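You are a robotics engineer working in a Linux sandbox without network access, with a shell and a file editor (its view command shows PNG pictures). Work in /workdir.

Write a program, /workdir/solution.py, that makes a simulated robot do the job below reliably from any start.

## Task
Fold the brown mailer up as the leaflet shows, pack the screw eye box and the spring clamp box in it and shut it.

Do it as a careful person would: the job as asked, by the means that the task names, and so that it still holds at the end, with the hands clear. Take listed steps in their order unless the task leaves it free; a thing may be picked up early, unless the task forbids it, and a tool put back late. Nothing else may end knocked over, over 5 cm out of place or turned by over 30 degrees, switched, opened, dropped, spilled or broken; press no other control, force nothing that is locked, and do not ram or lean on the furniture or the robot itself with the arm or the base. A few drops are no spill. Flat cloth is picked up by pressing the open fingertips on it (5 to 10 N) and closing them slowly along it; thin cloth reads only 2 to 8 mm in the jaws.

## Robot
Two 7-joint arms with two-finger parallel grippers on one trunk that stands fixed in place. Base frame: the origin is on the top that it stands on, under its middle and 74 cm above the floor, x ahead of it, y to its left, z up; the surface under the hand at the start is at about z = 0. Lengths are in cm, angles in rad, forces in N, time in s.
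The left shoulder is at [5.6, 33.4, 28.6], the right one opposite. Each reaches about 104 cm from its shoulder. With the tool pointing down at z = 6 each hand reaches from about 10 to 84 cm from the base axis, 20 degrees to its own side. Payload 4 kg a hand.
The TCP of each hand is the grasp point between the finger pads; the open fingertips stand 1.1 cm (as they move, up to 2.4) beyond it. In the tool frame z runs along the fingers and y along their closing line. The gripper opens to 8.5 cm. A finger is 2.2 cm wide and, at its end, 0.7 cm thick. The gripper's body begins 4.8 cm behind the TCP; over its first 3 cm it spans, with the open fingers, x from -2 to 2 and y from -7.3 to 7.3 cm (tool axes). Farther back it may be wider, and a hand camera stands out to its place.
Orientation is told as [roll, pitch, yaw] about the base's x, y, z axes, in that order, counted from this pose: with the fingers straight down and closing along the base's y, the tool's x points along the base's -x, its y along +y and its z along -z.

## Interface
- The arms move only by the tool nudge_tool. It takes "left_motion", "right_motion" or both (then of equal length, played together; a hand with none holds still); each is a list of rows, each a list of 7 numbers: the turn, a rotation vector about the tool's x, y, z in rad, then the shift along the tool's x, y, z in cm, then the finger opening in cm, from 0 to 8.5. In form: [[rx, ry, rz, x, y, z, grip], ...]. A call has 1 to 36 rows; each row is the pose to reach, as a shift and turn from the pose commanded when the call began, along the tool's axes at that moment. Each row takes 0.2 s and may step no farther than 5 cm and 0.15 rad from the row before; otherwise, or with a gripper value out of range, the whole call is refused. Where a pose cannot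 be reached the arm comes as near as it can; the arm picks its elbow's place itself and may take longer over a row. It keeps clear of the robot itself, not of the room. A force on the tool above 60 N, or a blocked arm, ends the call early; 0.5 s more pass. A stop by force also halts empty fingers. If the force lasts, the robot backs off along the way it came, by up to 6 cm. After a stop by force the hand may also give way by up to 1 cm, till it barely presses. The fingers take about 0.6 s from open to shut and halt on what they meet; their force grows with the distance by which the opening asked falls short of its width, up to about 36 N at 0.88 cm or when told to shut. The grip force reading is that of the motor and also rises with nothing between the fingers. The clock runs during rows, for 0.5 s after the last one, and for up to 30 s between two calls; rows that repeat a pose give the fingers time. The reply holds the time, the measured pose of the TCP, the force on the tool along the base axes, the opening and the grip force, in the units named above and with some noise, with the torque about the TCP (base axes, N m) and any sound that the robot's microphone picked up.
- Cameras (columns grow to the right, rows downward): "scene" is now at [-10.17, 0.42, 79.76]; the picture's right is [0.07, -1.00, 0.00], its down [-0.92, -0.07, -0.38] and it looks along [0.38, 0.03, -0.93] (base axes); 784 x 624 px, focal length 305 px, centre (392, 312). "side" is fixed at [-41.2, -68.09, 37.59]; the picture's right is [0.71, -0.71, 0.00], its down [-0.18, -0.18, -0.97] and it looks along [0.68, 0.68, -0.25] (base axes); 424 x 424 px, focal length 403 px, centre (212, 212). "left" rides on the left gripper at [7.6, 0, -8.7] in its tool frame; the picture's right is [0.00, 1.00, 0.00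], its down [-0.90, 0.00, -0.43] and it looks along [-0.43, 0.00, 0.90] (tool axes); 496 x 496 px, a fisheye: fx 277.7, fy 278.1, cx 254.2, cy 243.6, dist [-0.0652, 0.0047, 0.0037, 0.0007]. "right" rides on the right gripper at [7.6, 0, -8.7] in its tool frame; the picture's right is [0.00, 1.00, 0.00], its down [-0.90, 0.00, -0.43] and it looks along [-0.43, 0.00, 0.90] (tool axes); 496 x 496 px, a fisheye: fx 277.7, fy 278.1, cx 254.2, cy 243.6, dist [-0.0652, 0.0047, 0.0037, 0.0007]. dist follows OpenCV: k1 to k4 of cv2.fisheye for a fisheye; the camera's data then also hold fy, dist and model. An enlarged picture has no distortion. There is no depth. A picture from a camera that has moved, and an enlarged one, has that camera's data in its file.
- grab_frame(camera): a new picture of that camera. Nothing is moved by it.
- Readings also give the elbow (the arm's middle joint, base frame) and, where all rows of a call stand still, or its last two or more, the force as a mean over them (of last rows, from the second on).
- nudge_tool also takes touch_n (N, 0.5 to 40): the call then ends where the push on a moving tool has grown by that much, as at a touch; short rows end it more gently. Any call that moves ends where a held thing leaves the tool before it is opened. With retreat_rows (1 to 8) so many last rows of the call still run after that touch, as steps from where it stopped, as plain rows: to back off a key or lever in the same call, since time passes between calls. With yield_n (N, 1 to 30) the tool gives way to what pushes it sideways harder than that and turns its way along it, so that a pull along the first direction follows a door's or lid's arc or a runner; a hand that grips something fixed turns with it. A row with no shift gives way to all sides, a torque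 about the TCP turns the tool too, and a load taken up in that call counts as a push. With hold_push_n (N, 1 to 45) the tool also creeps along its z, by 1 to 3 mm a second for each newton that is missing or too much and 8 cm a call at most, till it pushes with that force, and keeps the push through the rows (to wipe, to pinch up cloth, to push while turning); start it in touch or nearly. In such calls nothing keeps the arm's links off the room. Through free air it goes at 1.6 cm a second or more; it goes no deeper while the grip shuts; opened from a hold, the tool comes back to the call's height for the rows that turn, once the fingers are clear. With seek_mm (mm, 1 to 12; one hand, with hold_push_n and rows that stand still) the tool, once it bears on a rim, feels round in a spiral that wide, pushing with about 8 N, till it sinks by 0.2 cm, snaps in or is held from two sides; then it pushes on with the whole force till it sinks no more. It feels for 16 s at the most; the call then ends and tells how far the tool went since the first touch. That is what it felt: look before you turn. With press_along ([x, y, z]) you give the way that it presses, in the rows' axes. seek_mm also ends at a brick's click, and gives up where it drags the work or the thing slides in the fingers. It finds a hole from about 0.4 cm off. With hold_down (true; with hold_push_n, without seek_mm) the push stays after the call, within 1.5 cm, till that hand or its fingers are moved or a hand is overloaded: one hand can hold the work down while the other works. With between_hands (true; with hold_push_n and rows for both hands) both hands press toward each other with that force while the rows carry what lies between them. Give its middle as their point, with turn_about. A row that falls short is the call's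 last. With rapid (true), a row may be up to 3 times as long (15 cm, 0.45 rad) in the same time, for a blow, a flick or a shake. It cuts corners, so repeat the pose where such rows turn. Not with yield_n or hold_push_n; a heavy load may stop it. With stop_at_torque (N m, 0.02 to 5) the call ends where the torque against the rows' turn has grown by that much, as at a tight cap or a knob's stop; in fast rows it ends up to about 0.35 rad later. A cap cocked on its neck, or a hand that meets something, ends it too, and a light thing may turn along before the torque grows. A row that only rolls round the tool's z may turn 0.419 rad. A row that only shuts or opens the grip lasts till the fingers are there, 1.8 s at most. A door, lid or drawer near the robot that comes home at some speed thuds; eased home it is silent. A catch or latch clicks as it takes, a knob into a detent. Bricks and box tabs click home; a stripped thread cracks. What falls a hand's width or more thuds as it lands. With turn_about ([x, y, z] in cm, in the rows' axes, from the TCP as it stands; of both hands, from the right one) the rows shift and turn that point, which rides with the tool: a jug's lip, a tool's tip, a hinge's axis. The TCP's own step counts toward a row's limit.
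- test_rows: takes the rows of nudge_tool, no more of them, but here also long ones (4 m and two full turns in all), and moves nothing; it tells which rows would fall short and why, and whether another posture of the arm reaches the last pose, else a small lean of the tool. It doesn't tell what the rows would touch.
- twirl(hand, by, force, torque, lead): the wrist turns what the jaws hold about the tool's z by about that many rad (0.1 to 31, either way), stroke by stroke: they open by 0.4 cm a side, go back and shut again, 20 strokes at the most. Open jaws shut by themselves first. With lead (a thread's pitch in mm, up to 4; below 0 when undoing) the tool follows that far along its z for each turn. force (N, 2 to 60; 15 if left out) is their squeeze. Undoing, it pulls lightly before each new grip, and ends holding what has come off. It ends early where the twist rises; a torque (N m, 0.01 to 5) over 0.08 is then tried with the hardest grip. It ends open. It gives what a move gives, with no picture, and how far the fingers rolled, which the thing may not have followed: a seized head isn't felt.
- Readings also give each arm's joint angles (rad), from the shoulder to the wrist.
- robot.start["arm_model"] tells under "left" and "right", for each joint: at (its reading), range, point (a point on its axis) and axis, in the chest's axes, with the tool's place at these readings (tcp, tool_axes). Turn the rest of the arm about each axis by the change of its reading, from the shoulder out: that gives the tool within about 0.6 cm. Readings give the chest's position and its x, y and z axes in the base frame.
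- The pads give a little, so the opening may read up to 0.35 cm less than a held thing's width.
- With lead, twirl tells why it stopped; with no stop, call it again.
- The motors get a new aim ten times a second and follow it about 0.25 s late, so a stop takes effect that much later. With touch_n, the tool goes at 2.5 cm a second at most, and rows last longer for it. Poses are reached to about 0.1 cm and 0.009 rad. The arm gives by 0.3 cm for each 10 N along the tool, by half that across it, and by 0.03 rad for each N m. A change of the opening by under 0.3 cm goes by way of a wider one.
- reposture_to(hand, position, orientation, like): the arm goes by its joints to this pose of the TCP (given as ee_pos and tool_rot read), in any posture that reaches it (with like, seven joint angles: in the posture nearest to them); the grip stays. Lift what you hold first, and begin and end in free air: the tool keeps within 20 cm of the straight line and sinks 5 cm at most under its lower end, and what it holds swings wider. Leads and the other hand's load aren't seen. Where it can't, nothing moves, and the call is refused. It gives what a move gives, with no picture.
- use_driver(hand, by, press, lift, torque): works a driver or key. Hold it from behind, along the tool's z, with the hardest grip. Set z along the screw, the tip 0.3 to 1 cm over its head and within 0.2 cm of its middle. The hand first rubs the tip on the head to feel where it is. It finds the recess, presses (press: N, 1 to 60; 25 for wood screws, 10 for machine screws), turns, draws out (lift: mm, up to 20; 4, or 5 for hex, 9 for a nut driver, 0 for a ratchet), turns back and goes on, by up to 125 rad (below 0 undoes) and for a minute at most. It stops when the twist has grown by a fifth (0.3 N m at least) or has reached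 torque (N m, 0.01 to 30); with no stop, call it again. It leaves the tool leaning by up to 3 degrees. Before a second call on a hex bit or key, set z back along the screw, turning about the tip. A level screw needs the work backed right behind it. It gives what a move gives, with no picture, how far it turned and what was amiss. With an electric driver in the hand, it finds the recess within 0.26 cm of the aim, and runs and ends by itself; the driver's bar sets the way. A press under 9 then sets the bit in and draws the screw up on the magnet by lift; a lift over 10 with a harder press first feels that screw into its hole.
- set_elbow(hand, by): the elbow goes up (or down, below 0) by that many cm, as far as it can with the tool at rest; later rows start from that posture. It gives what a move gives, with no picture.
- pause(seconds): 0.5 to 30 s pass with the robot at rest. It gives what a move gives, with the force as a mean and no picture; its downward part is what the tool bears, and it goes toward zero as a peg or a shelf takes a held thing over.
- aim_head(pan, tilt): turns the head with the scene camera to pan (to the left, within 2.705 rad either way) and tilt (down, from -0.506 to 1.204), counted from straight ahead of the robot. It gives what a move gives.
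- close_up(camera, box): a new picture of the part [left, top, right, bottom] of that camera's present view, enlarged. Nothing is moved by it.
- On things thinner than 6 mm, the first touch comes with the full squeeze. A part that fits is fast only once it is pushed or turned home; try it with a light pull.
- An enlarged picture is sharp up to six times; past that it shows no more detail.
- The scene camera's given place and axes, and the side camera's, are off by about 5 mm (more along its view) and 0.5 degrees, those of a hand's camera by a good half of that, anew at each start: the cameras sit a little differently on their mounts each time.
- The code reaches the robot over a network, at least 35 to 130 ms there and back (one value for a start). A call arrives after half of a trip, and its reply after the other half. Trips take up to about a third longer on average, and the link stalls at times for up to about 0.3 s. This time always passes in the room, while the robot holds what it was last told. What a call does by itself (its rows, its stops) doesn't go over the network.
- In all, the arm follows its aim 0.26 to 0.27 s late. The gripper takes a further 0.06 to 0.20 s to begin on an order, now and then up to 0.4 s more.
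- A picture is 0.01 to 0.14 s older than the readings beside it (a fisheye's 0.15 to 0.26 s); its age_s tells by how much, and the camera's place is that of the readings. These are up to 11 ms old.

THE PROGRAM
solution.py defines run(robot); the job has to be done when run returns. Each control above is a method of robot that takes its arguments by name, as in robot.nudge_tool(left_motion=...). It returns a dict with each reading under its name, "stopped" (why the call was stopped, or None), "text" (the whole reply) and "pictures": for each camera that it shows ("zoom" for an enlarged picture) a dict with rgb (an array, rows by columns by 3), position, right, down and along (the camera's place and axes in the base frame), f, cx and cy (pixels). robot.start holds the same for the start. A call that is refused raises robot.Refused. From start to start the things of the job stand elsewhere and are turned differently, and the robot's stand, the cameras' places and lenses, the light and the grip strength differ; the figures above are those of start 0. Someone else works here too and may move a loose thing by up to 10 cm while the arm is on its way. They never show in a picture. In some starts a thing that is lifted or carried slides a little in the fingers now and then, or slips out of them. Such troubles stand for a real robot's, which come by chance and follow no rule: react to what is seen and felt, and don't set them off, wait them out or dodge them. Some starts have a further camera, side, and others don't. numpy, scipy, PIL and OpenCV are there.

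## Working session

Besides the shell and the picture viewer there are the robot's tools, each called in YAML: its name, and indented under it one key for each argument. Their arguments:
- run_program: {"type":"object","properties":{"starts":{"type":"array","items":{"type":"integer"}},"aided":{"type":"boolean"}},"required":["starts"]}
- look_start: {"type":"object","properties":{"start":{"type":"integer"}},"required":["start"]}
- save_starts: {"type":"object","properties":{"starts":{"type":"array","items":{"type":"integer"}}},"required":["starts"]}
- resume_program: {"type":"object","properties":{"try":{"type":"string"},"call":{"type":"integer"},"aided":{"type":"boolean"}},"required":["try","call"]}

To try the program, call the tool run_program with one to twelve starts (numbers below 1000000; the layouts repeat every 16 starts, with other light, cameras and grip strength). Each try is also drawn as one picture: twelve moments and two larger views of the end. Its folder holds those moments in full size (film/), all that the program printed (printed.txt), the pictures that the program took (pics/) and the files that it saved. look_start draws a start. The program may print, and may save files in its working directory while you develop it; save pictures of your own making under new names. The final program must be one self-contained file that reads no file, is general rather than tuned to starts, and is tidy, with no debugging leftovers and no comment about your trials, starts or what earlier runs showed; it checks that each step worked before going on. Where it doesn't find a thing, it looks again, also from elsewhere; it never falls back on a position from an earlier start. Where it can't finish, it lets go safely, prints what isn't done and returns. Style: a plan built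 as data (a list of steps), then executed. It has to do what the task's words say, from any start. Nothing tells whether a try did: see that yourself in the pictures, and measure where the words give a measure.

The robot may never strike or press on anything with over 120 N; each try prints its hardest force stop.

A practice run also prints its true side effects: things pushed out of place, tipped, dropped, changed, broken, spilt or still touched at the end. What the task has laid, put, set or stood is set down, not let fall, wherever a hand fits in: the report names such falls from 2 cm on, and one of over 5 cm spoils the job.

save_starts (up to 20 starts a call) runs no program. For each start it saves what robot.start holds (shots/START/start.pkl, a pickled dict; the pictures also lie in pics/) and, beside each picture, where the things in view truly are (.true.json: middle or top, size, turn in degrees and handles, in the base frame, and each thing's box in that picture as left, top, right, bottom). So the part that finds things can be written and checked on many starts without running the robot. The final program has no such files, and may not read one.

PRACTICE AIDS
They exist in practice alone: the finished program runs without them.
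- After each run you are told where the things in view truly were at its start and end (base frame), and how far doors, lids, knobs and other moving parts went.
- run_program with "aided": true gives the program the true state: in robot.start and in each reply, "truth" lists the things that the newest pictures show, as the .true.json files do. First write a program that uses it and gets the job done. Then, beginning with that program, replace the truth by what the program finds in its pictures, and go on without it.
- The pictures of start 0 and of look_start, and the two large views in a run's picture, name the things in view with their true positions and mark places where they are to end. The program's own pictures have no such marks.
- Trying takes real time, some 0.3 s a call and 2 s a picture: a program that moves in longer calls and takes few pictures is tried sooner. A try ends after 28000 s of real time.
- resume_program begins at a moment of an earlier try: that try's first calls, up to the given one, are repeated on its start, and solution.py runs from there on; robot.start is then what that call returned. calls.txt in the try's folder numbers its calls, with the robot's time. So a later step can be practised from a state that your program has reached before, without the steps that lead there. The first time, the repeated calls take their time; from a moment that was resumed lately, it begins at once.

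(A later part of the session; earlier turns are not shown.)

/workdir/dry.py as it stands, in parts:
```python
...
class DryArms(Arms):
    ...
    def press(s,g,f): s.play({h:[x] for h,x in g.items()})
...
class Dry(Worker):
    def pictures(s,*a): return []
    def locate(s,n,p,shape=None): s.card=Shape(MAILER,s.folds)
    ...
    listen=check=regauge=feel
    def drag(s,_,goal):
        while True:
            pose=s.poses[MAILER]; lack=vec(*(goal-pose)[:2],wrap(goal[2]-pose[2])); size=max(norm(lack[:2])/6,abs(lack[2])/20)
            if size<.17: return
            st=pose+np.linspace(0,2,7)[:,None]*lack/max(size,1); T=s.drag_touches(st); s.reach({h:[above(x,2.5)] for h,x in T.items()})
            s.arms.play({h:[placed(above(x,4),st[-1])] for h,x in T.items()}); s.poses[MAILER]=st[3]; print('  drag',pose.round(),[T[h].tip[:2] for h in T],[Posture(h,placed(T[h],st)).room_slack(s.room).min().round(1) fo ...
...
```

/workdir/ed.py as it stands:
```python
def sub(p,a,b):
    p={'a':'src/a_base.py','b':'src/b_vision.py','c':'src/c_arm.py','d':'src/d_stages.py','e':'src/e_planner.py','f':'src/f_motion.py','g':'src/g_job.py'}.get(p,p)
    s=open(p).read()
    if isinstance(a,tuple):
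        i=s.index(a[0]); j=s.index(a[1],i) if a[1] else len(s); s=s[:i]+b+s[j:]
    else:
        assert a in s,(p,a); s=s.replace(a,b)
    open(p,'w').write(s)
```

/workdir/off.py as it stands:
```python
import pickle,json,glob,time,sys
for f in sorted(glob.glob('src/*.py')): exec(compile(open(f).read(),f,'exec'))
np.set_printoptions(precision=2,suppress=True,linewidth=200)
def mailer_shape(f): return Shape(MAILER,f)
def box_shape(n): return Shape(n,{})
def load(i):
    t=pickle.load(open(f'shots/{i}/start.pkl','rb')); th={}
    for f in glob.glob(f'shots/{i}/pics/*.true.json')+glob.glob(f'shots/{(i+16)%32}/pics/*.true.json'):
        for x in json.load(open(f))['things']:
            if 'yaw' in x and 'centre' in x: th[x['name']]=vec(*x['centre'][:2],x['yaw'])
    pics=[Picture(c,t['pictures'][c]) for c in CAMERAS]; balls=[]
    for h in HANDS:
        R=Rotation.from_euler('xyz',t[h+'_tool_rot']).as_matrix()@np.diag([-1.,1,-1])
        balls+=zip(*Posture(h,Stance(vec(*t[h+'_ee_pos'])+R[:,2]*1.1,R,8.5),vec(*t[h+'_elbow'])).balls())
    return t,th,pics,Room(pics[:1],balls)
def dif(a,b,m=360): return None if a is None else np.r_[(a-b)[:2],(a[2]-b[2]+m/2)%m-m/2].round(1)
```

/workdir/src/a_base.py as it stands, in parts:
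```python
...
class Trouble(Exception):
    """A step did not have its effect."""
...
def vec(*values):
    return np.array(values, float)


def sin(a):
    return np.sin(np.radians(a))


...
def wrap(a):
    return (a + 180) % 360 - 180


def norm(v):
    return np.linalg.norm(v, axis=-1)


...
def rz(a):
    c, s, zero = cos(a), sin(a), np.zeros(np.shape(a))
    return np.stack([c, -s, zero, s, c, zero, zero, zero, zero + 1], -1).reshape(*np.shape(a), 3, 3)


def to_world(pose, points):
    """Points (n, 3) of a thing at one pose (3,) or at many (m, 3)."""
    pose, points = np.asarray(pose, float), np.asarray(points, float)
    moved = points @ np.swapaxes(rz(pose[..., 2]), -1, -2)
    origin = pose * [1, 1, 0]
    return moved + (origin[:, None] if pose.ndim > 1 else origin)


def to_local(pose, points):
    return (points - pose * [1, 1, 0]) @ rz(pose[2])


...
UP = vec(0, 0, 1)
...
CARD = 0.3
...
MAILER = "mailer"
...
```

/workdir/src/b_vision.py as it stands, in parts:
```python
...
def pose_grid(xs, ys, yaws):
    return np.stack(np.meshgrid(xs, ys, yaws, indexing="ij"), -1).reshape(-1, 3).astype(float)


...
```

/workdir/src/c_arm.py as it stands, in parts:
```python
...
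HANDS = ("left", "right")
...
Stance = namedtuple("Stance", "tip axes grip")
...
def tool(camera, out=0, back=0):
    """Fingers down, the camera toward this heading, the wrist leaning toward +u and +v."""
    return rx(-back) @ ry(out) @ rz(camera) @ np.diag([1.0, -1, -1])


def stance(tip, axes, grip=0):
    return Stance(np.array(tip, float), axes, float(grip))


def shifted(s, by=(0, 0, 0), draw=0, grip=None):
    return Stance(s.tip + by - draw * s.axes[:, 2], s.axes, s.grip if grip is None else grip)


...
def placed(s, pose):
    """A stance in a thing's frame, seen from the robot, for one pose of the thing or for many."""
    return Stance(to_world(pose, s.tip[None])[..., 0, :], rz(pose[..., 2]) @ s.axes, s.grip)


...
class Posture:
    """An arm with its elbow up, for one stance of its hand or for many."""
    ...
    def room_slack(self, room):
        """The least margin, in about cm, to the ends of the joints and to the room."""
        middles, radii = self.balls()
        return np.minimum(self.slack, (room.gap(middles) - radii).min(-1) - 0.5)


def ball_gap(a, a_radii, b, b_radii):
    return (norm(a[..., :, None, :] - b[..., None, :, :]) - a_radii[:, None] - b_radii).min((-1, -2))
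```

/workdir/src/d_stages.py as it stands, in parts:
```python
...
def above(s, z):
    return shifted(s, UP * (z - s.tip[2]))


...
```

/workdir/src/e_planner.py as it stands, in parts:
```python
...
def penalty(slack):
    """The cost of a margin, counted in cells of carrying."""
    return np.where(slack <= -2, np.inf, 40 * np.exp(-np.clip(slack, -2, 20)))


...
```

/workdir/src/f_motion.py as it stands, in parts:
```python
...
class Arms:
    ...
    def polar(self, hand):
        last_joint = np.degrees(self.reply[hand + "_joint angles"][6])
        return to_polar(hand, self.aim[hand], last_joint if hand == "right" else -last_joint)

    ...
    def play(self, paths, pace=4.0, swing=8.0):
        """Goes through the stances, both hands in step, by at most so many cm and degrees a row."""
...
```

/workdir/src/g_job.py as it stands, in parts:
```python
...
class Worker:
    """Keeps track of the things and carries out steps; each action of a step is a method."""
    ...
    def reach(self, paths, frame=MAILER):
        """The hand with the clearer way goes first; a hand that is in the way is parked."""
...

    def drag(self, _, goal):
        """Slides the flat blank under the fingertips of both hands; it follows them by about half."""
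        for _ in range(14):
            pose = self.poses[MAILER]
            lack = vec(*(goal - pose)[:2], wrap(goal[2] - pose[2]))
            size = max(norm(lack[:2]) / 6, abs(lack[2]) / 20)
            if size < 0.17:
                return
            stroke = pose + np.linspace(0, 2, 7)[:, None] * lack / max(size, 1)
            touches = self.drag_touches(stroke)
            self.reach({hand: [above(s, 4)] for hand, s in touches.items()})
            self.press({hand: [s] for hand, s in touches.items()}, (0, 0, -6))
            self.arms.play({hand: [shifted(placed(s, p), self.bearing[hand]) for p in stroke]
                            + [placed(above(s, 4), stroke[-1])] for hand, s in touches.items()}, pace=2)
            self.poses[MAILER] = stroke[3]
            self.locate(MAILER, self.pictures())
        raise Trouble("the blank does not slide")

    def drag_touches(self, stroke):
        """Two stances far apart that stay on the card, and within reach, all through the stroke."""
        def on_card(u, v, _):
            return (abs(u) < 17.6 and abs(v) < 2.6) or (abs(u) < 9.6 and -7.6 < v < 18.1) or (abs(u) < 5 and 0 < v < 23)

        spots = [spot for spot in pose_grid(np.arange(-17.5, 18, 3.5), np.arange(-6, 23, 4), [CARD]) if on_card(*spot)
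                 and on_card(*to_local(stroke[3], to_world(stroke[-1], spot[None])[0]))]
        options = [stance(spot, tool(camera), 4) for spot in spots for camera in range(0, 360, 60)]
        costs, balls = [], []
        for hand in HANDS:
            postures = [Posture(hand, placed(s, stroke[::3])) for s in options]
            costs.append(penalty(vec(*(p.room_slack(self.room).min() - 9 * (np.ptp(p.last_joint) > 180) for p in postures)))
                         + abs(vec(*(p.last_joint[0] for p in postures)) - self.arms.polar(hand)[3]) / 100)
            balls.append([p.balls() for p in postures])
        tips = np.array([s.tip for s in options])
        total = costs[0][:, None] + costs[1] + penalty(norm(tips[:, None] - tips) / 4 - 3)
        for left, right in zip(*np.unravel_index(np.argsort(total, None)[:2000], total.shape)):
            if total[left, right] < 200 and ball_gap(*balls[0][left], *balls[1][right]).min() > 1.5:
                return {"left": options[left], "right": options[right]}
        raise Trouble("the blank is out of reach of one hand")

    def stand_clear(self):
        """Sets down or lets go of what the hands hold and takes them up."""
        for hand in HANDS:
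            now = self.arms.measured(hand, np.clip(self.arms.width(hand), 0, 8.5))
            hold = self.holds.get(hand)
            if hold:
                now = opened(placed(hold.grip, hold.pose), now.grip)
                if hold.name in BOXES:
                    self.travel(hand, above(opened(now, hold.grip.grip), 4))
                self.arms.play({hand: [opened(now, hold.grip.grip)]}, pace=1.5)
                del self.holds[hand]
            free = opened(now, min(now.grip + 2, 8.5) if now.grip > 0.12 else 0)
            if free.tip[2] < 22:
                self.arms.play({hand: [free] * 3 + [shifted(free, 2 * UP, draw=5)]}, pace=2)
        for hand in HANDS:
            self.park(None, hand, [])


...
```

```bash
cd /workdir && python3 - <<'E'
from ed import sub
sub('g',('    def drag(self, _, goal):','    def stand_clear'),'''    def drag(self, _, goal):
        """Slides the flat blank under the fingertips of both hands; it follows them by about half."""
        for _ in range(20):
            pose = self.poses[MAILER]
            lack = vec(*(goal - pose)[:2], wrap(goal[2] - pose[2]))
            size = max(norm(lack[:2]) / 6, abs(lack[2]) / 20)
            if size < 0.17:
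                return
            strokes = [pose + np.linspace(0, 2, 7)[:, None] * lack * min(1, most / size) for most in (1, 0.5, 0.25)]
            _, touches, stroke = min(((cost + 15 * i, touches, stroke) for i, stroke in enumerate(strokes)
                                      for cost, touches in self.drag_touches(stroke)), default=[None] * 3)
            if not touches:
                raise Trouble("the blank is out of reach of one hand")
            self.reach({hand: [above(s, 4)] for hand, s in touches.items()})
            self.press({hand: [s] for hand, s in touches.items()}, (0, 0, -6))
            self.arms.play({hand: [shifted(placed(s, p), self.bearing[hand]) for p in stroke]
                            + [placed(above(s, 4), stroke[-1])] for hand, s in touches.items()}, pace=2)
            self.poses[MAILER] = stroke[3]
            self.locate(MAILER, self.pictures())
        raise Trouble("the blank does not slide")

    def drag_touches(self, stroke):
        """The cost of the best two stances, if any, that stay on the card and within reach all through the stroke."""
        def on_card(u, v, _):
            return (abs(u) < 17.6 and abs(v) < 2.6) or (abs(u) < 9.6 and -7.6 < v < 18.1) or (abs(u) < 5 and 0 < v < 23)

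        spots = [spot for spot in pose_grid(np.arange(-17.5, 18, 3.5), np.arange(-6, 23, 4), [CARD]) if on_card(*spot)
                 and on_card(*to_local(stroke[3], to_world(stroke[-1], spot[None])[0]))]
        options = [stance(spot + abs(sin(lean)) * UP, rz(camera) @ tool(0, lean), 4)
                   for spot in spots for camera in range(0, 360, 45) for lean in (0, 12, -12)]
        tips, axes = (np.array([s[part] for s in options]) for part in (0, 1))
        moving = Stance(to_world(stroke[::3], tips), rz(stroke[::3, None, 2]) @ axes, 4)
        costs, balls = [], []
        for hand in HANDS:
            posture = Posture(hand, moving)
            slack = posture.room_slack(self.room).min(0) - 9 * (np.ptp(posture.last_joint, axis=0) > 180)
            costs.append(penalty(slack) + abs(posture.last_joint[0] - self.arms.polar(hand)[3]) / 100 + tips[:, 2])
            balls.append(posture.balls())
        (left, radii), (right, _) = balls
        wrists = norm(left[:, :, None, -7] - right[:, None, :, -7]).min(0)
        total = costs[0][:, None] + costs[1] + penalty(norm(tips[:, None] - tips) / 4 - 3) + penalty(wrists - 15)
        pairs = np.argsort(total, None)[:4000]
        for i, j in zip(*np.unravel_index(pairs[total.flat[pairs] < 200], total.shape)):
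            if ball_gap(left[:, i], radii, right[:, j], radii).min() > 2:
                return [(total[i, j], {"left": options[i], "right": options[j]})]
        return []

''')
sub('dry.py',("    def drag(s,_,goal):","class R"),'''    def press(s,paths,push,**k):
        Worker.press(s,paths,push,**k)
        if len(paths)==2: print('  drag',s.poses[MAILER].round(),[paths[h][0].tip for h in paths],[Posture(h,s.arms.aim[h]).room_slack(s.room).round(1) for h in paths])
''')
E
(time python3 dry.py 0 | grep -v "^ \[" | cut -c1-200) & python3 dry.py 4 | grep -v "^ \["| cut -c1-200; wait
```

```text
  drag [ 13.   5. -89.] [array([-3.5 , 22.  ,  0.51]), array([-10.5 ,  -2.  ,   0.51])] [np.float64(2.9), np.float64(4.8)]
  drag [  13.    5. -109.] [array([-7.  , 18.  ,  0.51]), array([-7.  , -6.  ,  0.51])] [np.float64(5.0), np.float64(3.1)]
  drag [  13.    5. -129.] [array([-17.5 ,  -2.  ,   0.51]), array([-3.5, 22. ,  0.3])] [np.float64(3.9), np.float64(4.5)]
  drag [  13.    5. -139.] [array([-17.5 ,  -2.  ,   0.51]), array([ 0.  , 18.  ,  0.51])] [np.float64(4.9), np.float64(4.9)]
  drag [  13.   -1. -139.] [array([-17.5,  -2. ,   0.3]), array([-3.5 , 18.  ,  0.51])] [np.float64(4.1), np.float64(4.9)]
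  drag [  13.   -7. -139.] [array([-7.  , -6.  ,  0.51]), array([-7.  , 14.  ,  0.51])] [np.float64(4.3), np.float64(4.1)]
  drag [  14.   -7. -159.] [array([ 7.  , 10.  ,  0.51]), array([-10.5 ,  -2.  ,   0.51])] [np.float64(2.5), np.float64(4.6)]
  drag [  15.   -7. -179.] [array([7. , 6. , 0.3]), array([-7.  , -6.  ,  0.51])] [np.float64(4.0), np.float64(5.1)]
  drag [  15.  -11. -199.] [array([7.  , 6.  , 0.51]), array([-10.5 ,  -2.  ,   0.51])] [np.float64(3.1), np.float64(5.0)]
  drag [  20.  -14. -199.] [array([14.  ,  2.  ,  0.51]), array([-14. ,   2. ,   0.3])] [np.float64(3.7), np.float64(4.4)]
0 ok 543.0 s
  drag [ 10.  14. -93.] [array([ 7.  , 18.  ,  0.51]), array([-3.5 , -2.  ,  0.51])] [np.float64(4.3), np.float64(4.7)]
  drag [ 10.  14. -73.] [array([ 7.  , 18.  ,  0.51]), array([-3.5 , -2.  ,  0.51])] [np.float64(3.6), np.float64(4.7)]
  drag [ 10.  14. -53.] [array([ 7.  , 18.  ,  0.51]), array([17.5, -2. ,  0.3])] [np.float64(3.6), np.float64(5.0)]
  drag [ 10.  14. -43.] [array([10.5 ,  2.  ,  0.51]), array([-10.5 ,  -2.  ,   0.51])] [np.float64(5.0), np.float64(1.2)]
  drag [ 10.  14. -23.] [array([10.5 , -2.  ,  0.51]), array([-10.5 ,   2.  ,   0.51])] [np.float64(5.2), np.float64(1.8)]
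  drag [10. 14. -3.] [array([17.5 , -2.  ,  0.51]), array([-7. ,  2. ,  0.3])] [np.float64(5.0), np.float64(2.6)]
  drag [10. 14.  7.] [array([17.5 , -2.  ,  0.51]), array([-7.  ,  2.  ,  0.51])] [np.float64(4.0), np.float64(3.8)]
  drag [10. 14. 17.] [array([17.5 , -2.  ,  0.51]), array([-7.  ,  6.  ,  0.51])] [np.float64(4.9), np.float64(3.3)]
  drag [10. 14. 27.] [array([ 7.  , -6.  ,  0.51]), array([-7.  , 10.  ,  0.51])] [np.float64(4.7), np.float64(2.6)]
  drag [10. 14. 37.] [array([ 3.5 , -2.  ,  0.51]), array([-7.  , 14.  ,  0.51])] [np.float64(2.7), np.float64(1.9)]
4 ok 707.0 s
real	0m9.590s
user	0m8.929s
sys	0m0.552s
```

```bash
cd /workdir && python3 - <<'E'
from ed import sub
sub('g',('            _, touches, stroke = min(','            self.reach({hand: [above(s, 4)]'),'''            ways = [(cost + 15 * i, touches, stroke) for i, stroke in enumerate(strokes)
                    for cost, touches in self.drag_touches(stroke)]
            if not ways:
                raise Trouble("the blank is out of reach of one hand")
            _, touches, stroke = min(ways, key=lambda way: way[0])
''')
E
cat > sm <<'E'
#!/bin/bash
# ./sm RUN : troubles, stops and end state of every start of a run
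for d in runs/$1_start*; do echo "== $d"; grep -a "TROUBLE\|END\|unseen\|Error\|REFUSED\|stopped" $d/log.txt | grep -v "left the tool" | cut -c1-${2:-170}; done
E
chmod +x sm; ./mk 10 1
```

```text
18:03:36
```

run_program:
  starts: [0,4,12,15,3,21,8,11]
  aided: true

```text
start 0: the program ran to its end; ended at 538 s after 316 calls; force stops 0; side effects: none; picture: runs/065_start0/film.png
truly, at the start (base frame, cm): brown mailer middle [13.2, 4.9, 0.2], turned -89.0 degrees; screw eye box middle [29.3, 31.7, 1.0], turned 101.0 degrees; brown mailer inside top [13.6, 4.9, 0.3], turned -89.0 degrees; spring clamp box middle [29.7, -36.1, 0.9], turned -130.0 degrees; leaflet middle [51.7, 7.4, 13.3], turned -88.0 degrees; brown mailer left lid wing middle [29.3, 15.3, 0.2], turned to 0.0 degrees (shut 90.0, open 0.0); brown mailer tuck flap middle [36.9, 5.3, 0.2], turned to -0.0 degrees (shut 90.0, open 0.0); brown mailer left back ear middle [21.0, 16.4, 0.2], turned to 0.0 degrees (shut 90.0, open 0.0); brown mailer lid middle [29.3, 5.1, 0.2], turned to -0.0 degrees (shut 90.0, open 0.0); brown mailer right lid wing middle [29.6, -5.1, 0.2], turned to 0.0 degrees (shut 90.0, open 0.0); brown mailer back wall middle [21.3, 5.0, 0.2], turned to -0.0 degrees (shut 90.0, open 0.0); brown mailer left inner wall middle [12.9, 23.1, 0.2], turned to 0.0 degrees (shut 90.0, open 0.0); brown mailer left wall top middle [12.9, 20.1, 0.2], turned to 0.0 degrees (shut 90.0, open 0.0); brown mailer left outer wall middle [13.0, 17.0, 0.2], turned to -0.0 degrees (shut 90.0, open 0.0); brown mailer right back ear middle [21.4, -6.3, 0.2], turned to 0.0 degrees (shut 90.0, open 0.0)
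truly, at the end (base frame, cm): brown mailer middle [25.5, -8.8, 0.2], turned 81.0 degrees; screw eye box middle [29.3, 31.7, 1.0], turned 101.0 degrees; brown mailer inside top [25.1, -8.8, 0.3], turned 81.0 degrees; spring clamp box middle [45.5, -50.9, 0.9], turned -110.0 degrees; brown mailer front wall middle [31.0, -9.7, 2.9], turned to 86.5 degrees (shut 90.0, open 0.0); brown mailer left front ear middle [29.0, -20.9, 2.8], turned to 4.1 degrees (shut 90.0, open 0.0); brown mailer left back ear middle [20.8, -17.7, 2.8], turned to 78.0 degrees (shut 90.0, open 0.0); brown mailer left lid wing middle [18.2, -18.0, 11.0], turned to 0.6 degrees (shut 90.0, open 0.0); brown mailer lid middle [19.9, -7.9, 10.9], turned to 0.9 degrees (shut 90.0, open 0.0); brown mailer left outer wall middle [23.5, -20.8, 0.2], turned to 0.7 degrees (shut 90.0, open 0.0); brown mailer back wall middle [20.1, -8.0, 2.9], turned to 88.0 degrees (shut 90.0, open 0.0); brown mailer left wall top middle [23.0, -23.8, 0.2], turned to 1.2 degrees (shut 90.0, open 0.0); brown mailer tuck flap middle [19.7, -7.9, 18.5], turned to 0.2 degrees (shut 90.0, open 0.0); brown mailer right front ear middle [30.1, -0.4, 2.9], turned to 87.6 degrees (shut 90.0, open 0.0); brown mailer left inner wall middle [22.6, -26.8, 0.4], turned to 1.3 degrees (shut 90.0, open 0.0); brown mailer right inner wall middle [27.2, 1.9, 6.6], turned to 44.2 degrees (shut 90.0, open 0.0)
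truly, parts that move: brown mailer left lid wing turns from 90 (shut) to 0 (open) degrees: 0 at the start, 0 to 2.1 on the way, 0.6 at the end; brown mailer tuck flap turns from 90 (shut) to 0 (open) degrees: -0 at the start, -0.1 to 0.3 on the way, 0.2 at the end; brown mailer left back ear turns from 90 (shut) to 0 (open) degrees: 0 at the start, -68 to 140.6 on the way, 78 at the end; brown mailer lid turns from 90 (shut) to 0 (open) degrees: -0 at the start, -2.8 to 10.6 on the way, 0.9 at the end; brown mailer right lid wing turns from 90 (shut) to 0 (open) degrees: 0 at the start, 0 to 1.5 on the way, 1.4 at the end; brown mailer back wall turns from 90 (shut) to 0 (open) degrees: -0 at the start, -0 to 159.4 on the way, 88 at the end; brown mailer left inner wall turns from 90 (shut) to 0 (open) degrees: 0 at the start, -0.1 to 1.6 on the way, 1.3 at the end; brown mailer left wall top turns from 90 (shut) to 0 (open) degrees: 0 at the start, -0.2 to 2.9 on the way, 1.2 at the end
Going over it again, as there was no click.

start 4: the program ran to its end; ended at 412 s after 245 calls; force stops 2, the hardest at 60 N; side effects: parcel is still touched; parcel front is still touched; parcel back is still touched; picture: runs/065_start4/film.png
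truly, at the start (base frame, cm): brown mailer middle [10.4, 14.2, 0.2], turned -93.0 degrees; screw eye box middle [21.9, 37.4, 1.0], turned -122.0 degrees; brown mailer inside top [10.8, 14.2, 0.3], turned -93.0 degrees; spring clamp box middle [24.9, -23.0, 0.9], turned -160.0 degrees; leaflet middle [45.1, -1.4, 13.3], turned -100.0 degrees; brown mailer tuck flap middle [34.1, 12.9, 0.2], turned to -0.0 degrees (shut 90.0, open 0.0); brown mailer right lid wing middle [26.0, 3.1, 0.2], turned to 0.0 degrees (shut 90.0, open 0.0); brown mailer lid middle [26.5, 13.3, 0.2], turned to -0.0 degrees (shut 90.0, open 0.0); brown mailer right back ear middle [17.8, 2.4, 0.2], turned to 0.0 degrees (shut 90.0, open 0.0); brown mailer back wall middle [18.5, 13.7, 0.2], turned to -0.0 degrees (shut 90.0, open 0.0); brown mailer left lid wing middle [27.2, 23.5, 0.2], turned to 0.0 degrees (shut 90.0, open 0.0); brown mailer right outer wall middle [9.7, 2.1, 0.2], turned to -0.0 degrees (shut 90.0, open 0.0); brown mailer right wall top middle [9.5, -1.0, 0.2], turned to 0.0 degrees (shut 90.0, open 0.0); brown mailer left back ear middle [19.0, 25.1, 0.2], turned to 0.0 degrees (shut 90.0, open 0.0); brown mailer right inner wall middle [9.4, -4.0, 0.2], turned to 0.0 degrees (shut 90.0, open 0.0)
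truly, at the end (base frame, cm): brown mailer middle [14.6, 9.4, 0.2], turned 135.0 degrees; screw eye box middle [15.0, 40.0, 1.0], turned -43.0 degrees; brown mailer inside top [14.3, 9.1, 0.3], turned 135.0 degrees; spring clamp box middle [50.7, 42.1, 0.9], turned -123.0 degrees; brown mailer front wall middle [20.3, 15.2, 0.2], turned to 0.2 degrees (shut 90.0, open 0.0); brown mailer back wall middle [8.8, 3.6, 0.2], turned to 0.0 degrees (shut 90.0, open 0.0); brown mailer left front ear middle [28.3, 7.1, 0.2], turned to 0.1 degrees (shut 90.0, open 0.0); brown mailer right outer wall middle [6.0, 17.9, 0.2], turned to 0.8 degrees (shut 90.0, open 0.0); brown mailer right back ear middle [0.9, 11.6, 0.2], turned to 1.4 degrees (shut 90.0, open 0.0); brown mailer right wall top middle [3.8, 20.0, 0.2], turned to 0.1 degrees (shut 90.0, open 0.0); brown mailer left outer wall middle [23.2, 0.9, 0.2], turned to 0.7 degrees (shut 90.0, open 0.0); brown mailer right front ear middle [12.1, 23.1, 0.2], turned to 0.1 degrees (shut 90.0, open 0.0); brown mailer lid middle [3.2, -2.1, 0.2], turned to 0.2 degrees (shut 90.0, open 0.0); brown mailer left back ear middle [17.0, -4.3, 0.2], turned to 1.0 degrees (shut 90.0, open 0.0); brown mailer left wall top middle [25.4, -1.3, 0.2], turned to -0.2 degrees (shut 90.0, open 0.0); brown mailer right inner wall middle [1.6, 22.2, 0.3], turned to -0.0 degrees (shut 90.0, open 0.0)
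truly, parts that move: brown mailer tuck flap turns from 90 (shut) to 0 (open) degrees: -0 at the start, -0 to 0.3 on the way, 0.2 at the end; brown mailer right lid wing turns from 90 (shut) to 0 (open) degrees: 0 at the start, 0 to 0.6 on the way, 0.6 at the end; brown mailer lid turns from 90 (shut) to 0 (open) degrees: -0 at the start, -0 to 0.2 on the way, 0.2 at the end; brown mailer right back ear turns from 90 (shut) to 0 (open) degrees: 0 at the start, 0 to 1.4 on the way, 1.4 at the end; brown mailer back wall turns from 90 (shut) to 0 (open) degrees: -0 at the start, -0.1 to -0 on the way, 0 at the end; brown mailer left lid wing turns from 90 (shut) to 0 (open) degrees: 0 at the start, 0 to 0.4 on the way, 0.4 at the end; brown mailer right outer wall turns from 90 (shut) to 0 (open) degrees: -0 at the start, -0 to 0.8 on the way, 0.8 at the end; brown mailer right wall top turns from 90 (shut) to 0 (open) degrees: 0 at the start, -0.1 to 0.3 on the way, 0.1 at the end
Going over it again, as an arm stopped short (stopped in row 4 (right hand): the force on the tool passed its limit at 60 N (the readings are from after the stop); the commanded pose is now the measured one).

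start 12: the program ran to its end; ended at 492 s after 274 calls; force stops 0; side effects: none; picture: runs/065_start12/film.png
truly, at the start (base frame, cm): brown mailer middle [21.4, 1.7, 0.2], turned 92.0 degrees; screw eye box middle [17.0, 37.5, 1.0], turned 147.0 degrees; brown mailer inside top [21.0, 1.7, 0.3], turned 92.0 degrees; spring clamp box middle [28.3, -35.4, 0.9], turned 3.0 degrees; leaflet middle [49.4, 1.3, 13.3], turned -96.0 degrees; brown mailer right front ear middle [28.9, 13.4, 0.2], turned to -0.0 degrees (shut 90.0, open 0.0); brown mailer right inner wall middle [20.6, 19.9, 0.2], turned to 0.0 degrees (shut 90.0, open 0.0); brown mailer right wall top middle [20.8, 16.9, 0.2], turned to 0.0 degrees (shut 90.0, open 0.0); brown mailer right outer wall middle [20.9, 13.8, 0.2], turned to -0.0 degrees (shut 90.0, open 0.0); brown mailer front wall middle [29.5, 2.1, 0.2], turned to 0.0 degrees (shut 90.0, open 0.0); brown mailer left front ear middle [29.9, -9.3, 0.2], turned to -0.0 degrees (shut 90.0, open 0.0); brown mailer left inner wall middle [22.2, -16.5, 0.2], turned to 0.0 degrees (shut 90.0, open 0.0); brown mailer left wall top middle [22.0, -13.4, 0.2], turned to 0.0 degrees (shut 90.0, open 0.0); brown mailer right back ear middle [12.9, 12.7, 0.2], turned to 0.0 degrees (shut 90.0, open 0.0); brown mailer left outer wall middle [21.9, -10.4, 0.2], turned to -0.0 degrees (shut 90.0, open 0.0); brown mailer back wall middle [13.2, 1.4, 0.2], turned to -0.0 degrees (shut 90.0, open 0.0)
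truly, at the end (base frame, cm): brown mailer middle [21.4, -10.3, 0.2], turned 83.0 degrees; screw eye box middle [17.0, 27.5, 1.0], turned 128.0 degrees; brown mailer inside top [21.0, -10.3, 0.3], turned 83.0 degrees; spring clamp box middle [51.7, -30.3, 0.9], turned -117.0 degrees; leaflet middle [49.4, 1.3, 13.3], turned -96.0 degrees; brown mailer right wall top middle [22.6, -1.4, 5.7], turned to 80.1 degrees (shut 90.0, open 0.0); brown mailer right lid wing middle [17.5, 0.5, 11.0], turned to 1.3 degrees (shut 90.0, open 0.0); brown mailer tuck flap middle [16.3, -9.7, 18.5], turned to 0.0 degrees (shut 90.0, open 0.0); brown mailer right front ear middle [25.6, -1.8, 2.8], turned to 89.5 degrees (shut 90.0, open 0.0); brown mailer right outer wall middle [22.6, -1.1, 2.9], turned to 89.6 degrees (shut 90.0, open 0.0); brown mailer right inner wall middle [22.6, -1.8, 3.1], turned to 99.1 degrees (shut 90.0, open 0.0); brown mailer front wall middle [26.8, -11.0, 2.9], turned to 90.0 degrees (shut 90.0, open 0.0); brown mailer left front ear middle [23.3, -19.7, 2.8], turned to 89.5 degrees (shut 90.0, open 0.0); brown mailer left wall top middle [20.3, -19.3, 5.7], turned to 84.3 degrees (shut 90.0, open 0.0); brown mailer lid middle [16.2, -9.6, 10.9], turned to 1.1 degrees (shut 90.0, open 0.0); brown mailer right back ear middle [19.6, -1.0, 2.8], turned to 89.5 degrees (shut 90.0, open 0.0)
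truly, parts that move: brown mailer right front ear turns from 90 (shut) to 0 (open) degrees: -0 at the start, -30.2 to 158.7 on the way, 89.5 at the end; brown mailer right inner wall turns from 90 (shut) to 0 (open) degrees: 0 at the start, 0 to 108.6 on the way, 99.1 at the end; brown mailer right wall top turns from 90 (shut) to 0 (open) degrees: 0 at the start, -0.2 to 80.3 on the way, 80.1 at the end; brown mailer right outer wall turns from 90 (shut) to 0 (open) degrees: -0 at the start, -0 to 90.4 on the way, 89.6 at the end; brown mailer front wall turns from 90 (shut) to 0 (open) degrees: 0 at the start, 0 to 149.7 on the way, 90 at the end; brown mailer left front ear turns from 90 (shut) to 0 (open) degrees: -0 at the start, -30.2 to 159 on the way, 89.5 at the end; brown mailer left inner wall turns from 90 (shut) to 0 (open) degrees: 0 at the start, -0.1 to 110 on the way, 94.9 at the end; brown mailer left wall top turns from 90 (shut) to 0 (open) degrees: 0 at the start, -0.1 to 84.3 on the way, 84.3 at the end
Going over it again, as the mailer has moved.

start 15: the program ran to its end; ended at 183 s after 82 calls; force stops 0; side effects: parcel front is still touched; picture: runs/065_start15/film.png
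truly, at the start (base frame, cm): brown mailer middle [19.5, 4.0, 0.2], turned 46.0 degrees; screw eye box middle [19.5, 37.4, 1.0], turned 152.0 degrees; brown mailer inside top [19.2, 4.3, 0.3], turned 46.0 degrees; spring clamp box middle [18.6, -34.1, 0.9], turned 35.0 degrees; leaflet middle [45.3, -4.7, 13.3], turned -95.0 degrees; brown mailer right inner wall middle [32.3, 17.0, 0.2], turned to 0.0 degrees (shut 90.0, open 0.0); brown mailer right wall top middle [30.2, 14.9, 0.2], turned to 0.0 degrees (shut 90.0, open 0.0); brown mailer right front ear middle [33.2, 6.5, 0.2], turned to -0.0 degrees (shut 90.0, open 0.0); brown mailer right outer wall middle [28.0, 12.7, 0.2], turned to -0.0 degrees (shut 90.0, open 0.0); brown mailer front wall middle [25.3, -1.7, 0.2], turned to 0.0 degrees (shut 90.0, open 0.0); brown mailer right back ear middle [21.7, 17.7, 0.2], turned to 0.0 degrees (shut 90.0, open 0.0); brown mailer right lid wing middle [15.1, 22.7, 0.2], turned to 0.0 degrees (shut 90.0, open 0.0); brown mailer left front ear middle [17.3, -9.7, 0.2], turned to -0.0 degrees (shut 90.0, open 0.0)
truly, at the end (base frame, cm): brown mailer middle [14.3, 5.6, 0.2], turned 56.0 degrees; screw eye box middle [19.5, 37.4, 1.0], turned 152.0 degrees; brown mailer inside top [13.9, 5.8, 0.3], turned 56.0 degrees; spring clamp box middle [52.0, 34.0, 0.9], turned -134.0 degrees; brown mailer front wall middle [18.9, 2.5, 3.0], turned to 85.9 degrees (shut 90.0, open 0.0); brown mailer left front ear middle [12.6, -7.0, 2.8], turned to 0.1 degrees (shut 90.0, open 0.0); brown mailer left outer wall middle [7.5, -4.5, 0.2], turned to 0.0 degrees (shut 90.0, open 0.0); brown mailer left wall top middle [5.8, -7.0, 0.2], turned to 0.0 degrees (shut 90.0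, open 0.0); brown mailer left inner wall middle [4.1, -9.6, 0.2], turned to 0.0 degrees (shut 90.0, open 0.0); brown mailer back wall middle [7.5, 10.1, 0.2], turned to 0.4 degrees (shut 90.0, open 0.0); brown mailer left back ear middle [1.3, 0.6, 0.2], turned to 0.1 degrees (shut 90.0, open 0.0); brown mailer right front ear middle [25.2, 11.9, 2.8], turned to 0.0 degrees (shut 90.0, open 0.0); brown mailer right outer wall middle [21.0, 15.6, 0.2], turned to 0.0 degrees (shut 90.0, open 0.0); brown mailer right wall top middle [22.7, 18.2, 0.2], turned to -0.1 degrees (shut 90.0, open 0.0); brown mailer right back ear middle [13.9, 19.5, 0.2], turned to 0.1 degrees (shut 90.0, open 0.0); brown mailer left lid wing middle [-4.9, 6.1, 0.2], turned to 0.1 degrees (shut 90.0, open 0.0)
truly, parts that move: brown mailer right inner wall turns from 90 (shut) to 0 (open) degrees: 0 at the start, 0 to 0.2 on the way, 0.2 at the end; brown mailer right wall top turns from 90 (shut) to 0 (open) degrees: 0 at the start, -0.1 to 0 on the way, -0.1 at the end; brown mailer right front ear turns from 90 (shut) to 0 (open) degrees: -0 at the start, -0 to -0 on the way, 0 at the end; brown mailer right outer wall turns from 90 (shut) to 0 (open) degrees: -0 at the start, -0 to 0.1 on the way, 0 at the end; brown mailer front wall turns from 90 (shut) to 0 (open) degrees: 0 at the start, 0 to 89.7 on the way, 85.9 at the end; brown mailer right back ear turns from 90 (shut) to 0 (open) degrees: 0 at the start, 0 to 0.1 on the way, 0.1 at the end; brown mailer right lid wing turns from 90 (shut) to 0 (open) degrees: 0 at the start, 0 to 0 on the way, 0 at the end; brown mailer left front ear turns from 90 (shut) to 0 (open) degrees: -0 at the start, -0 to 0.1 on the way, 0.1 at the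 end
Going over it again, as the mailer is not between the fingers.

start 3: the program ran to its end; ended at 437 s after 256 calls; force stops 0; side effects: parcel front is still touched; picture: runs/065_start3/film.png
truly, at the start (base frame, cm): brown mailer middle [27.8, 42.7, 0.2], turned -123.0 degrees; screw eye box middle [60.3, 56.1, 1.0], turned 28.0 degrees; brown mailer inside top [28.2, 42.5, 0.3], turned -123.0 degrees; spring clamp box middle [12.6, 10.2, 0.9], turned 116.0 degrees; brown mailer left back ear middle [40.8, 47.8, 0.2], turned to 0.0 degrees (shut 90.0, open 0.0); brown mailer left lid wing middle [47.0, 42.3, 0.2], turned to 0.0 degrees (shut 90.0, open 0.0); brown mailer left wall top middle [36.2, 55.4, 0.2], turned to 0.0 degrees (shut 90.0, open 0.0); brown mailer left outer wall middle [34.5, 52.8, 0.2], turned to -0.0 degrees (shut 90.0, open 0.0); brown mailer left inner wall middle [37.9, 57.9, 0.2], turned to 0.0 degrees (shut 90.0, open 0.0); brown mailer back wall middle [34.6, 38.2, 0.2], turned to -0.0 degrees (shut 90.0, open 0.0); brown mailer lid middle [41.3, 33.8, 0.2], turned to -0.0 degrees (shut 90.0, open 0.0); brown mailer right lid wing middle [35.7, 25.3, 0.2], turned to 0.0 degrees (shut 90.0, open 0.0); brown mailer left front ear middle [27.4, 56.6, 0.2], turned to -0.0 degrees (shut 90.0, open 0.0); leaflet middle [63.2, 21.3, 13.3], turned -126.0 degrees; brown mailer tuck flap middle [47.6, 29.6, 0.2], turned to -0.0 degrees (shut 90.0, open 0.0); brown mailer right back ear middle [28.2, 28.8, 0.2], turned to 0.0 degrees (shut 90.0, open 0.0)
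truly, at the end (base frame, cm): brown mailer middle [29.5, 30.7, 0.2], turned 27.0 degrees; screw eye box middle [60.3, 56.1, 1.0], turned 28.0 degrees; brown mailer inside top [29.3, 31.0, 0.3], turned 27.0 degrees; spring clamp box middle [12.6, 10.2, 0.9], turned 116.0 degrees; brown mailer left front ear middle [22.8, 23.8, 2.8], turned to 87.6 degrees (shut 90.0, open 0.0); brown mailer front wall middle [32.0, 25.8, 2.9], turned to 89.6 degrees (shut 90.0, open 0.0); brown mailer right lid wing middle [35.9, 40.4, 11.0], turned to 1.5 degrees (shut 90.0, open 0.0); brown mailer right inner wall middle [41.4, 36.8, 4.4], turned to 61.3 degrees (shut 90.0, open 0.0); brown mailer right back ear middle [36.3, 37.7, 2.9], turned to 84.4 degrees (shut 90.0, open 0.0); brown mailer right front ear middle [39.1, 32.1, 2.8], turned to 84.4 degrees (shut 90.0, open 0.0); brown mailer left outer wall middle [18.7, 25.1, 0.2], turned to 0.8 degrees (shut 90.0, open 0.0); brown mailer left back ear middle [20.0, 29.3, 2.9], turned to 88.5 degrees (shut 90.0, open 0.0); brown mailer lid middle [26.8, 35.8, 10.9], turned to 0.8 degrees (shut 90.0, open 0.0); brown mailer right outer wall middle [40.2, 36.1, 0.9], turned to 15.1 degrees (shut 90.0, open 0.0); brown mailer right wall top middle [42.7, 37.4, 1.9], turned to 48.4 degrees (shut 90.0, open 0.0); brown mailer left wall top middle [16.0, 23.7, 0.2], turned to 1.2 degrees (shut 90.0, open 0.0)
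truly, parts that move: brown mailer left back ear turns from 90 (shut) to 0 (open) degrees: 0 at the start, -62.9 to 159.4 on the way, 88.5 at the end; brown mailer left lid wing turns from 90 (shut) to 0 (open) degrees: 0 at the start, 0 to 1.3 on the way, 0.8 at the end; brown mailer left wall top turns from 90 (shut) to 0 (open) degrees: 0 at the start, -0.2 to 3.5 on the way, 1.2 at the end; brown mailer left outer wall turns from 90 (shut) to 0 (open) degrees: -0 at the start, -0 to 4.4 on the way, 0.8 at the end; brown mailer left inner wall turns from 90 (shut) to 0 (open) degrees: 0 at the start, 0 to 2.3 on the way, 1.5 at the end; brown mailer back wall turns from 90 (shut) to 0 (open) degrees: -0 at the start, -0 to 157.8 on the way, 89 at the end; brown mailer lid turns from 90 (shut) to 0 (open) degrees: -0 at the start, -2.3 to 10.7 on the way, 0.8 at the end; brown mailer right lid wing turns from 90 (shut) to 0 (open) degrees: 0 at the start, 0 to 1.5 on the way, 1.5 at the end
Going over it again, as there was no click.

start 21: the program ran to its end; ended at 627 s after 363 calls; force stops 0; side effects: parcel lid is still touched; picture: runs/065_start21/film.png
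truly, at the start (base frame, cm): brown mailer middle [29.5, 42.6, 0.2], turned 101.0 degrees; screw eye box middle [56.9, 56.9, 1.0], turned 150.0 degrees; brown mailer inside top [29.1, 42.6, 0.3], turned 101.0 degrees; spring clamp box middle [20.2, 17.1, 0.9], turned 122.0 degrees; brown mailer right front ear middle [35.1, 55.3, 0.2], turned to -0.0 degrees (shut 90.0, open 0.0); leaflet middle [58.9, 12.9, 13.3], turned -136.0 degrees; brown mailer right inner wall middle [25.9, 60.5, 0.2], turned to 0.0 degrees (shut 90.0, open 0.0); brown mailer right wall top middle [26.5, 57.5, 0.2], turned to 0.0 degrees (shut 90.0, open 0.0); brown mailer right outer wall middle [27.1, 54.5, 0.2], turned to -0.0 degrees (shut 90.0, open 0.0); brown mailer front wall middle [37.5, 44.2, 0.2], turned to 0.0 degrees (shut 90.0, open 0.0); brown mailer left inner wall middle [33.0, 24.8, 0.2], turned to 0.0 degrees (shut 90.0, open 0.0); brown mailer right back ear middle [19.4, 52.2, 0.2], turned to 0.0 degrees (shut 90.0, open 0.0); brown mailer left wall top middle [32.4, 27.7, 0.2], turned to 0.0 degrees (shut 90.0, open 0.0); brown mailer left outer wall middle [31.8, 30.8, 0.2], turned to -0.0 degrees (shut 90.0, open 0.0); brown mailer left front ear middle [39.6, 33.1, 0.2], turned to -0.0 degrees (shut 90.0, open 0.0); brown mailer back wall middle [21.5, 41.0, 0.2], turned to -0.0 degrees (shut 90.0, open 0.0)
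truly, at the end (base frame, cm): brown mailer middle [33.3, 24.3, 0.2], turned 80.0 degrees; screw eye box middle [32.7, 21.3, 1.3], turned -10.0 degrees; brown mailer inside top [32.9, 24.3, 0.3], turned 80.0 degrees; spring clamp box middle [33.7, 27.5, 1.2], turned 169.0 degrees; brown mailer lid middle [31.4, 24.6, 9.7], turned to 38.2 degrees (shut 90.0, open 0.0); brown mailer tuck flap middle [36.6, 23.7, 15.1], turned to 16.1 degrees (shut 90.0, open 0.0); brown mailer right lid wing middle [34.4, 32.5, 8.5], turned to 86.3 degrees (shut 90.0, open 0.0); brown mailer left lid wing middle [31.4, 16.1, 8.5], turned to 86.5 degrees (shut 90.0, open 0.0); brown mailer right wall top middle [34.9, 33.2, 5.7], turned to 82.3 degrees (shut 90.0, open 0.0); brown mailer left wall top middle [31.6, 15.4, 5.7], turned to 81.2 degrees (shut 90.0, open 0.0); brown mailer right inner wall middle [34.8, 32.8, 3.0], turned to 96.9 degrees (shut 90.0, open 0.0); brown mailer left front ear middle [34.7, 14.9, 2.8], turned to 89.5 degrees (shut 90.0, open 0.0); brown mailer back wall middle [28.0, 25.2, 2.9], turned to 91.4 degrees (shut 90.0, open 0.0); brown mailer right back ear middle [32.0, 33.7, 2.7], turned to 89.5 degrees (shut 90.0, open 0.0); brown mailer right outer wall middle [35.0, 33.5, 2.9], turned to 89.5 degrees (shut 90.0, open 0.0); brown mailer left outer wall middle [31.6, 15.1, 2.9], turned to 89.5 degrees (shut 90.0, open 0.0)
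truly, parts that move: brown mailer right front ear turns from 90 (shut) to 0 (open) degrees: -0 at the start, -29.9 to 156.1 on the way, 89.5 at the end; brown mailer right inner wall turns from 90 (shut) to 0 (open) degrees: 0 at the start, 0 to 109.9 on the way, 96.9 at the end; brown mailer right wall top turns from 90 (shut) to 0 (open) degrees: 0 at the start, 0 to 82.7 on the way, 82.3 at the end; brown mailer right outer wall turns from 90 (shut) to 0 (open) degrees: -0 at the start, -0 to 90 on the way, 89.5 at the end; brown mailer front wall turns from 90 (shut) to 0 (open) degrees: 0 at the start, 0 to 149.6 on the way, 89.6 at the end; brown mailer left inner wall turns from 90 (shut) to 0 (open) degrees: 0 at the start, -0.2 to 110.4 on the way, 97.9 at the end; brown mailer right back ear turns from 90 (shut) to 0 (open) degrees: 0 at the start, -62.8 to 161.6 on the way, 89.5 at the end; brown mailer left wall top turns from 90 (shut) to 0 (open) degrees: 0 at the start, -0.3 to 81.2 on the way, 81.2 at the end
Going over it again, as the screw eye box is not between the fingers.

start 8: the program ran to its end; ended at 368 s after 222 calls; force stops 0; side effects: parcel front is still touched; picture: runs/065_start8/film.png
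truly, at the start (base frame, cm): brown mailer middle [16.8, -8.2, 0.2], turned -142.0 degrees; screw eye box middle [19.5, -45.4, 1.0], turned 116.0 degrees; brown mailer inside top [17.1, -8.5, 0.3], turned -142.0 degrees; spring clamp box middle [14.5, 21.2, 0.9], turned 42.0 degrees; brown mailer left back ear middle [30.7, -7.5, 0.2], turned to 0.0 degrees (shut 90.0, open 0.0); brown mailer left inner wall middle [31.2, 3.0, 0.2], turned to 0.0 degrees (shut 90.0, open 0.0); brown mailer left wall top middle [28.8, 1.2, 0.2], turned to 0.0 degrees (shut 90.0, open 0.0); brown mailer left outer wall middle [26.4, -0.7, 0.2], turned to -0.0 degrees (shut 90.0, open 0.0); brown mailer left lid wing middle [34.9, -14.7, 0.2], turned to 0.0 degrees (shut 90.0, open 0.0); brown mailer left front ear middle [20.9, 5.1, 0.2], turned to -0.0 degrees (shut 90.0, open 0.0); brown mailer back wall middle [21.9, -14.6, 0.2], turned to -0.0 degrees (shut 90.0, open 0.0); brown mailer lid middle [26.8, -20.9, 0.2], turned to -0.0 degrees (shut 90.0, open 0.0); brown mailer tuck flap middle [31.5, -26.9, 0.2], turned to -0.0 degrees (shut 90.0, open 0.0); brown mailer front wall middle [11.8, -1.8, 0.2], turned to 0.0 degrees (shut 90.0, open 0.0); brown mailer right lid wing middle [18.8, -27.2, 0.2], turned to 0.0 degrees (shut 90.0, open 0.0); brown mailer right back ear middle [12.8, -21.5, 0.2], turned to 0.0 degrees (shut 90.0, open 0.0)
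truly, at the end (base frame, cm): brown mailer middle [26.5, -9.6, 0.3], turned 84.0 degrees; screw eye box middle [15.0, -48.5, 1.0], turned 118.0 degrees; brown mailer inside top [26.1, -9.5, 0.5], turned 84.0 degrees; spring clamp box middle [14.5, 21.2, 0.9], turned 42.0 degrees; brown mailer left front ear middle [28.6, -19.0, 2.9], turned to 84.8 degrees (shut 90.0, open 0.0); brown mailer right inner wall middle [27.5, 1.0, 6.8], turned to 47.1 degrees (shut 90.0, open 0.0); brown mailer front wall middle [31.9, -10.1, 3.1], turned to 89.4 degrees (shut 90.0, open 0.0); brown mailer right lid wing middle [21.9, 1.0, 11.2], turned to 1.4 degrees (shut 90.0, open 0.0); brown mailer right wall top middle [27.7, 3.3, 5.0], turned to 48.5 degrees (shut 90.0, open 0.0); brown mailer right front ear middle [30.4, -0.9, 3.1], turned to 88.5 degrees (shut 90.0, open 0.0); brown mailer right back ear middle [24.3, -0.3, 3.1], turned to 89.2 degrees (shut 90.0, open 0.0); brown mailer right outer wall middle [27.6, 1.5, 2.5], turned to 48.4 degrees (shut 90.0, open 0.0); brown mailer left outer wall middle [25.3, -21.6, 0.2], turned to 0.9 degrees (shut 90.0, open 0.0); brown mailer left back ear middle [22.5, -18.3, 2.8], turned to 88.0 degrees (shut 90.0, open 0.0); brown mailer lid middle [20.8, -9.1, 11.0], turned to 0.9 degrees (shut 90.0, open 0.0); brown mailer left wall top middle [25.0, -24.7, 0.2], turned to 1.2 degrees (shut 90.0, open 0.0)
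truly, parts that move: brown mailer left back ear turns from 90 (shut) to 0 (open) degrees: 0 at the start, -68.2 to 160.2 on the way, 88 at the end; brown mailer left inner wall turns from 90 (shut) to 0 (open) degrees: 0 at the start, -0.1 to 1.1 on the way, 1.1 at the end; brown mailer left wall top turns from 90 (shut) to 0 (open) degrees: 0 at the start, -0.2 to 1.5 on the way, 1.2 at the end; brown mailer left outer wall turns from 90 (shut) to 0 (open) degrees: -0 at the start, -0 to 3.6 on the way, 0.9 at the end; brown mailer left lid wing turns from 90 (shut) to 0 (open) degrees: 0 at the start, 0 to 2.6 on the way, 0.7 at the end; brown mailer left front ear turns from 90 (shut) to 0 (open) degrees: -0 at the start, -32.9 to 154.4 on the way, 84.8 at the end; brown mailer back wall turns from 90 (shut) to 0 (open) degrees: -0 at the start, -0 to 159.4 on the way, 89.3 at the end; brown mailer lid turns from 90 (shut) to 0 (open) degrees: -0 at the start, -3.6 to 10.8 on the way, 0.9 at the end
Going over it again, as a hand found nothing to press on.

start 11: the program ran to its end; ended at 428 s after 222 calls; force stops 1, the hardest at 60 N; side effects: parcel front is still touched; picture: runs/065_start11/film.png
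truly, at the start (base frame, cm): brown mailer middle [20.4, 2.4, 0.2], turned 159.0 degrees; screw eye box middle [22.1, -36.5, 1.0], turned 140.0 degrees; brown mailer inside top [20.3, 2.0, 0.3], turned 159.0 degrees; spring clamp box middle [16.8, 24.1, 0.9], turned 125.0 degrees; brown mailer left front ear middle [33.9, 5.8, 0.2], turned to -0.0 degrees (shut 90.0, open 0.0); brown mailer front wall middle [23.3, 10.0, 0.2], turned to 0.0 degrees (shut 90.0, open 0.0); brown mailer left wall top middle [34.6, -3.0, 0.2], turned to -0.0 degrees (shut 90.0, open 0.0); brown mailer left inner wall middle [37.5, -4.1, 0.2], turned to -0.0 degrees (shut 90.0, open 0.0); brown mailer left outer wall middle [31.7, -1.9, 0.2], turned to -0.0 degrees (shut 90.0, open 0.0); brown mailer left back ear middle [28.2, -9.2, 0.2], turned to 0.0 degrees (shut 90.0, open 0.0); brown mailer right front ear middle [12.6, 13.9, 0.2], turned to -0.0 degrees (shut 90.0, open 0.0); brown mailer left lid wing middle [24.2, -16.4, 0.2], turned to 0.0 degrees (shut 90.0, open 0.0); brown mailer back wall middle [17.5, -5.3, 0.2], turned to -0.0 degrees (shut 90.0, open 0.0); brown mailer right outer wall middle [9.1, 6.6, 0.2], turned to -0.0 degrees (shut 90.0, open 0.0)
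truly, at the end (base frame, cm): brown mailer middle [20.5, -17.9, 0.2], turned 148.0 degrees; screw eye box middle [22.5, 40.4, 1.0], turned 120.0 degrees; brown mailer inside top [20.3, -18.3, 0.3], turned 148.0 degrees; spring clamp box middle [16.8, 24.1, 0.9], turned 125.0 degrees; brown mailer right front ear middle [14.3, -10.5, 2.8], turned to 87.1 degrees (shut 90.0, open 0.0); brown mailer front wall middle [23.3, -13.3, 2.9], turned to 89.8 degrees (shut 90.0, open 0.0); brown mailer left wall top middle [28.1, -22.7, 5.8], turned to 69.8 degrees (shut 90.0, open 0.0); brown mailer left lid wing middle [26.3, -27.8, 11.0], turned to 1.4 degrees (shut 90.0, open 0.0); brown mailer left inner wall middle [27.8, -22.4, 3.2], turned to 108.2 degrees (shut 90.0, open 0.0); brown mailer left outer wall middle [28.4, -22.8, 2.9], turned to 89.8 degrees (shut 90.0, open 0.0); brown mailer left front ear middle [29.7, -20.1, 2.8], turned to 89.5 degrees (shut 90.0, open 0.0); brown mailer left back ear middle [26.5, -25.3, 2.8], turned to 89.5 degrees (shut 90.0, open 0.0); brown mailer right back ear middle [11.1, -15.7, 2.8], turned to 85.8 degrees (shut 90.0, open 0.0); brown mailer right outer wall middle [10.2, -11.6, 0.2], turned to 0.9 degrees (shut 90.0, open 0.0); brown mailer lid middle [17.6, -22.5, 10.9], turned to 1.0 degrees (shut 90.0, open 0.0); brown mailer right wall top middle [7.5, -9.9, 0.2], turned to 1.2 degrees (shut 90.0, open 0.0)
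truly, parts that move: brown mailer left front ear turns from 90 (shut) to 0 (open) degrees: -0 at the start, -28.2 to 162.1 on the way, 89.5 at the end; brown mailer front wall turns from 90 (shut) to 0 (open) degrees: 0 at the start, 0 to 149.1 on the way, 89.8 at the end; brown mailer left wall top turns from 90 (shut) to 0 (open) degrees: -0 at the start, -0 to 83.6 on the way, 69.8 at the end; brown mailer left inner wall turns from 90 (shut) to 0 (open) degrees: -0 at the start, -0 to 108.4 on the way, 108.2 at the end; brown mailer left outer wall turns from 90 (shut) to 0 (open) degrees: -0 at the start, -0 to 89.8 on the way, 89.8 at the end; brown mailer left back ear turns from 90 (shut) to 0 (open) degrees: 0 at the start, -69.5 to 154.4 on the way, 89.5 at the end; brown mailer right front ear turns from 90 (shut) to 0 (open) degrees: -0 at the start, -28.2 to 157.5 on the way, 87.1 at the end; brown mailer left lid wing turns from 90 (shut) to 0 (open) degrees: 0 at the start, 0 to 2.1 on the way, 1.4 at the end
Going over it again, as an arm stopped short (stopped in row 5 (right hand): the force on the tool passed its limit at 60 N (the readings are from after the stop); the commanded pose is now the measured one).
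```

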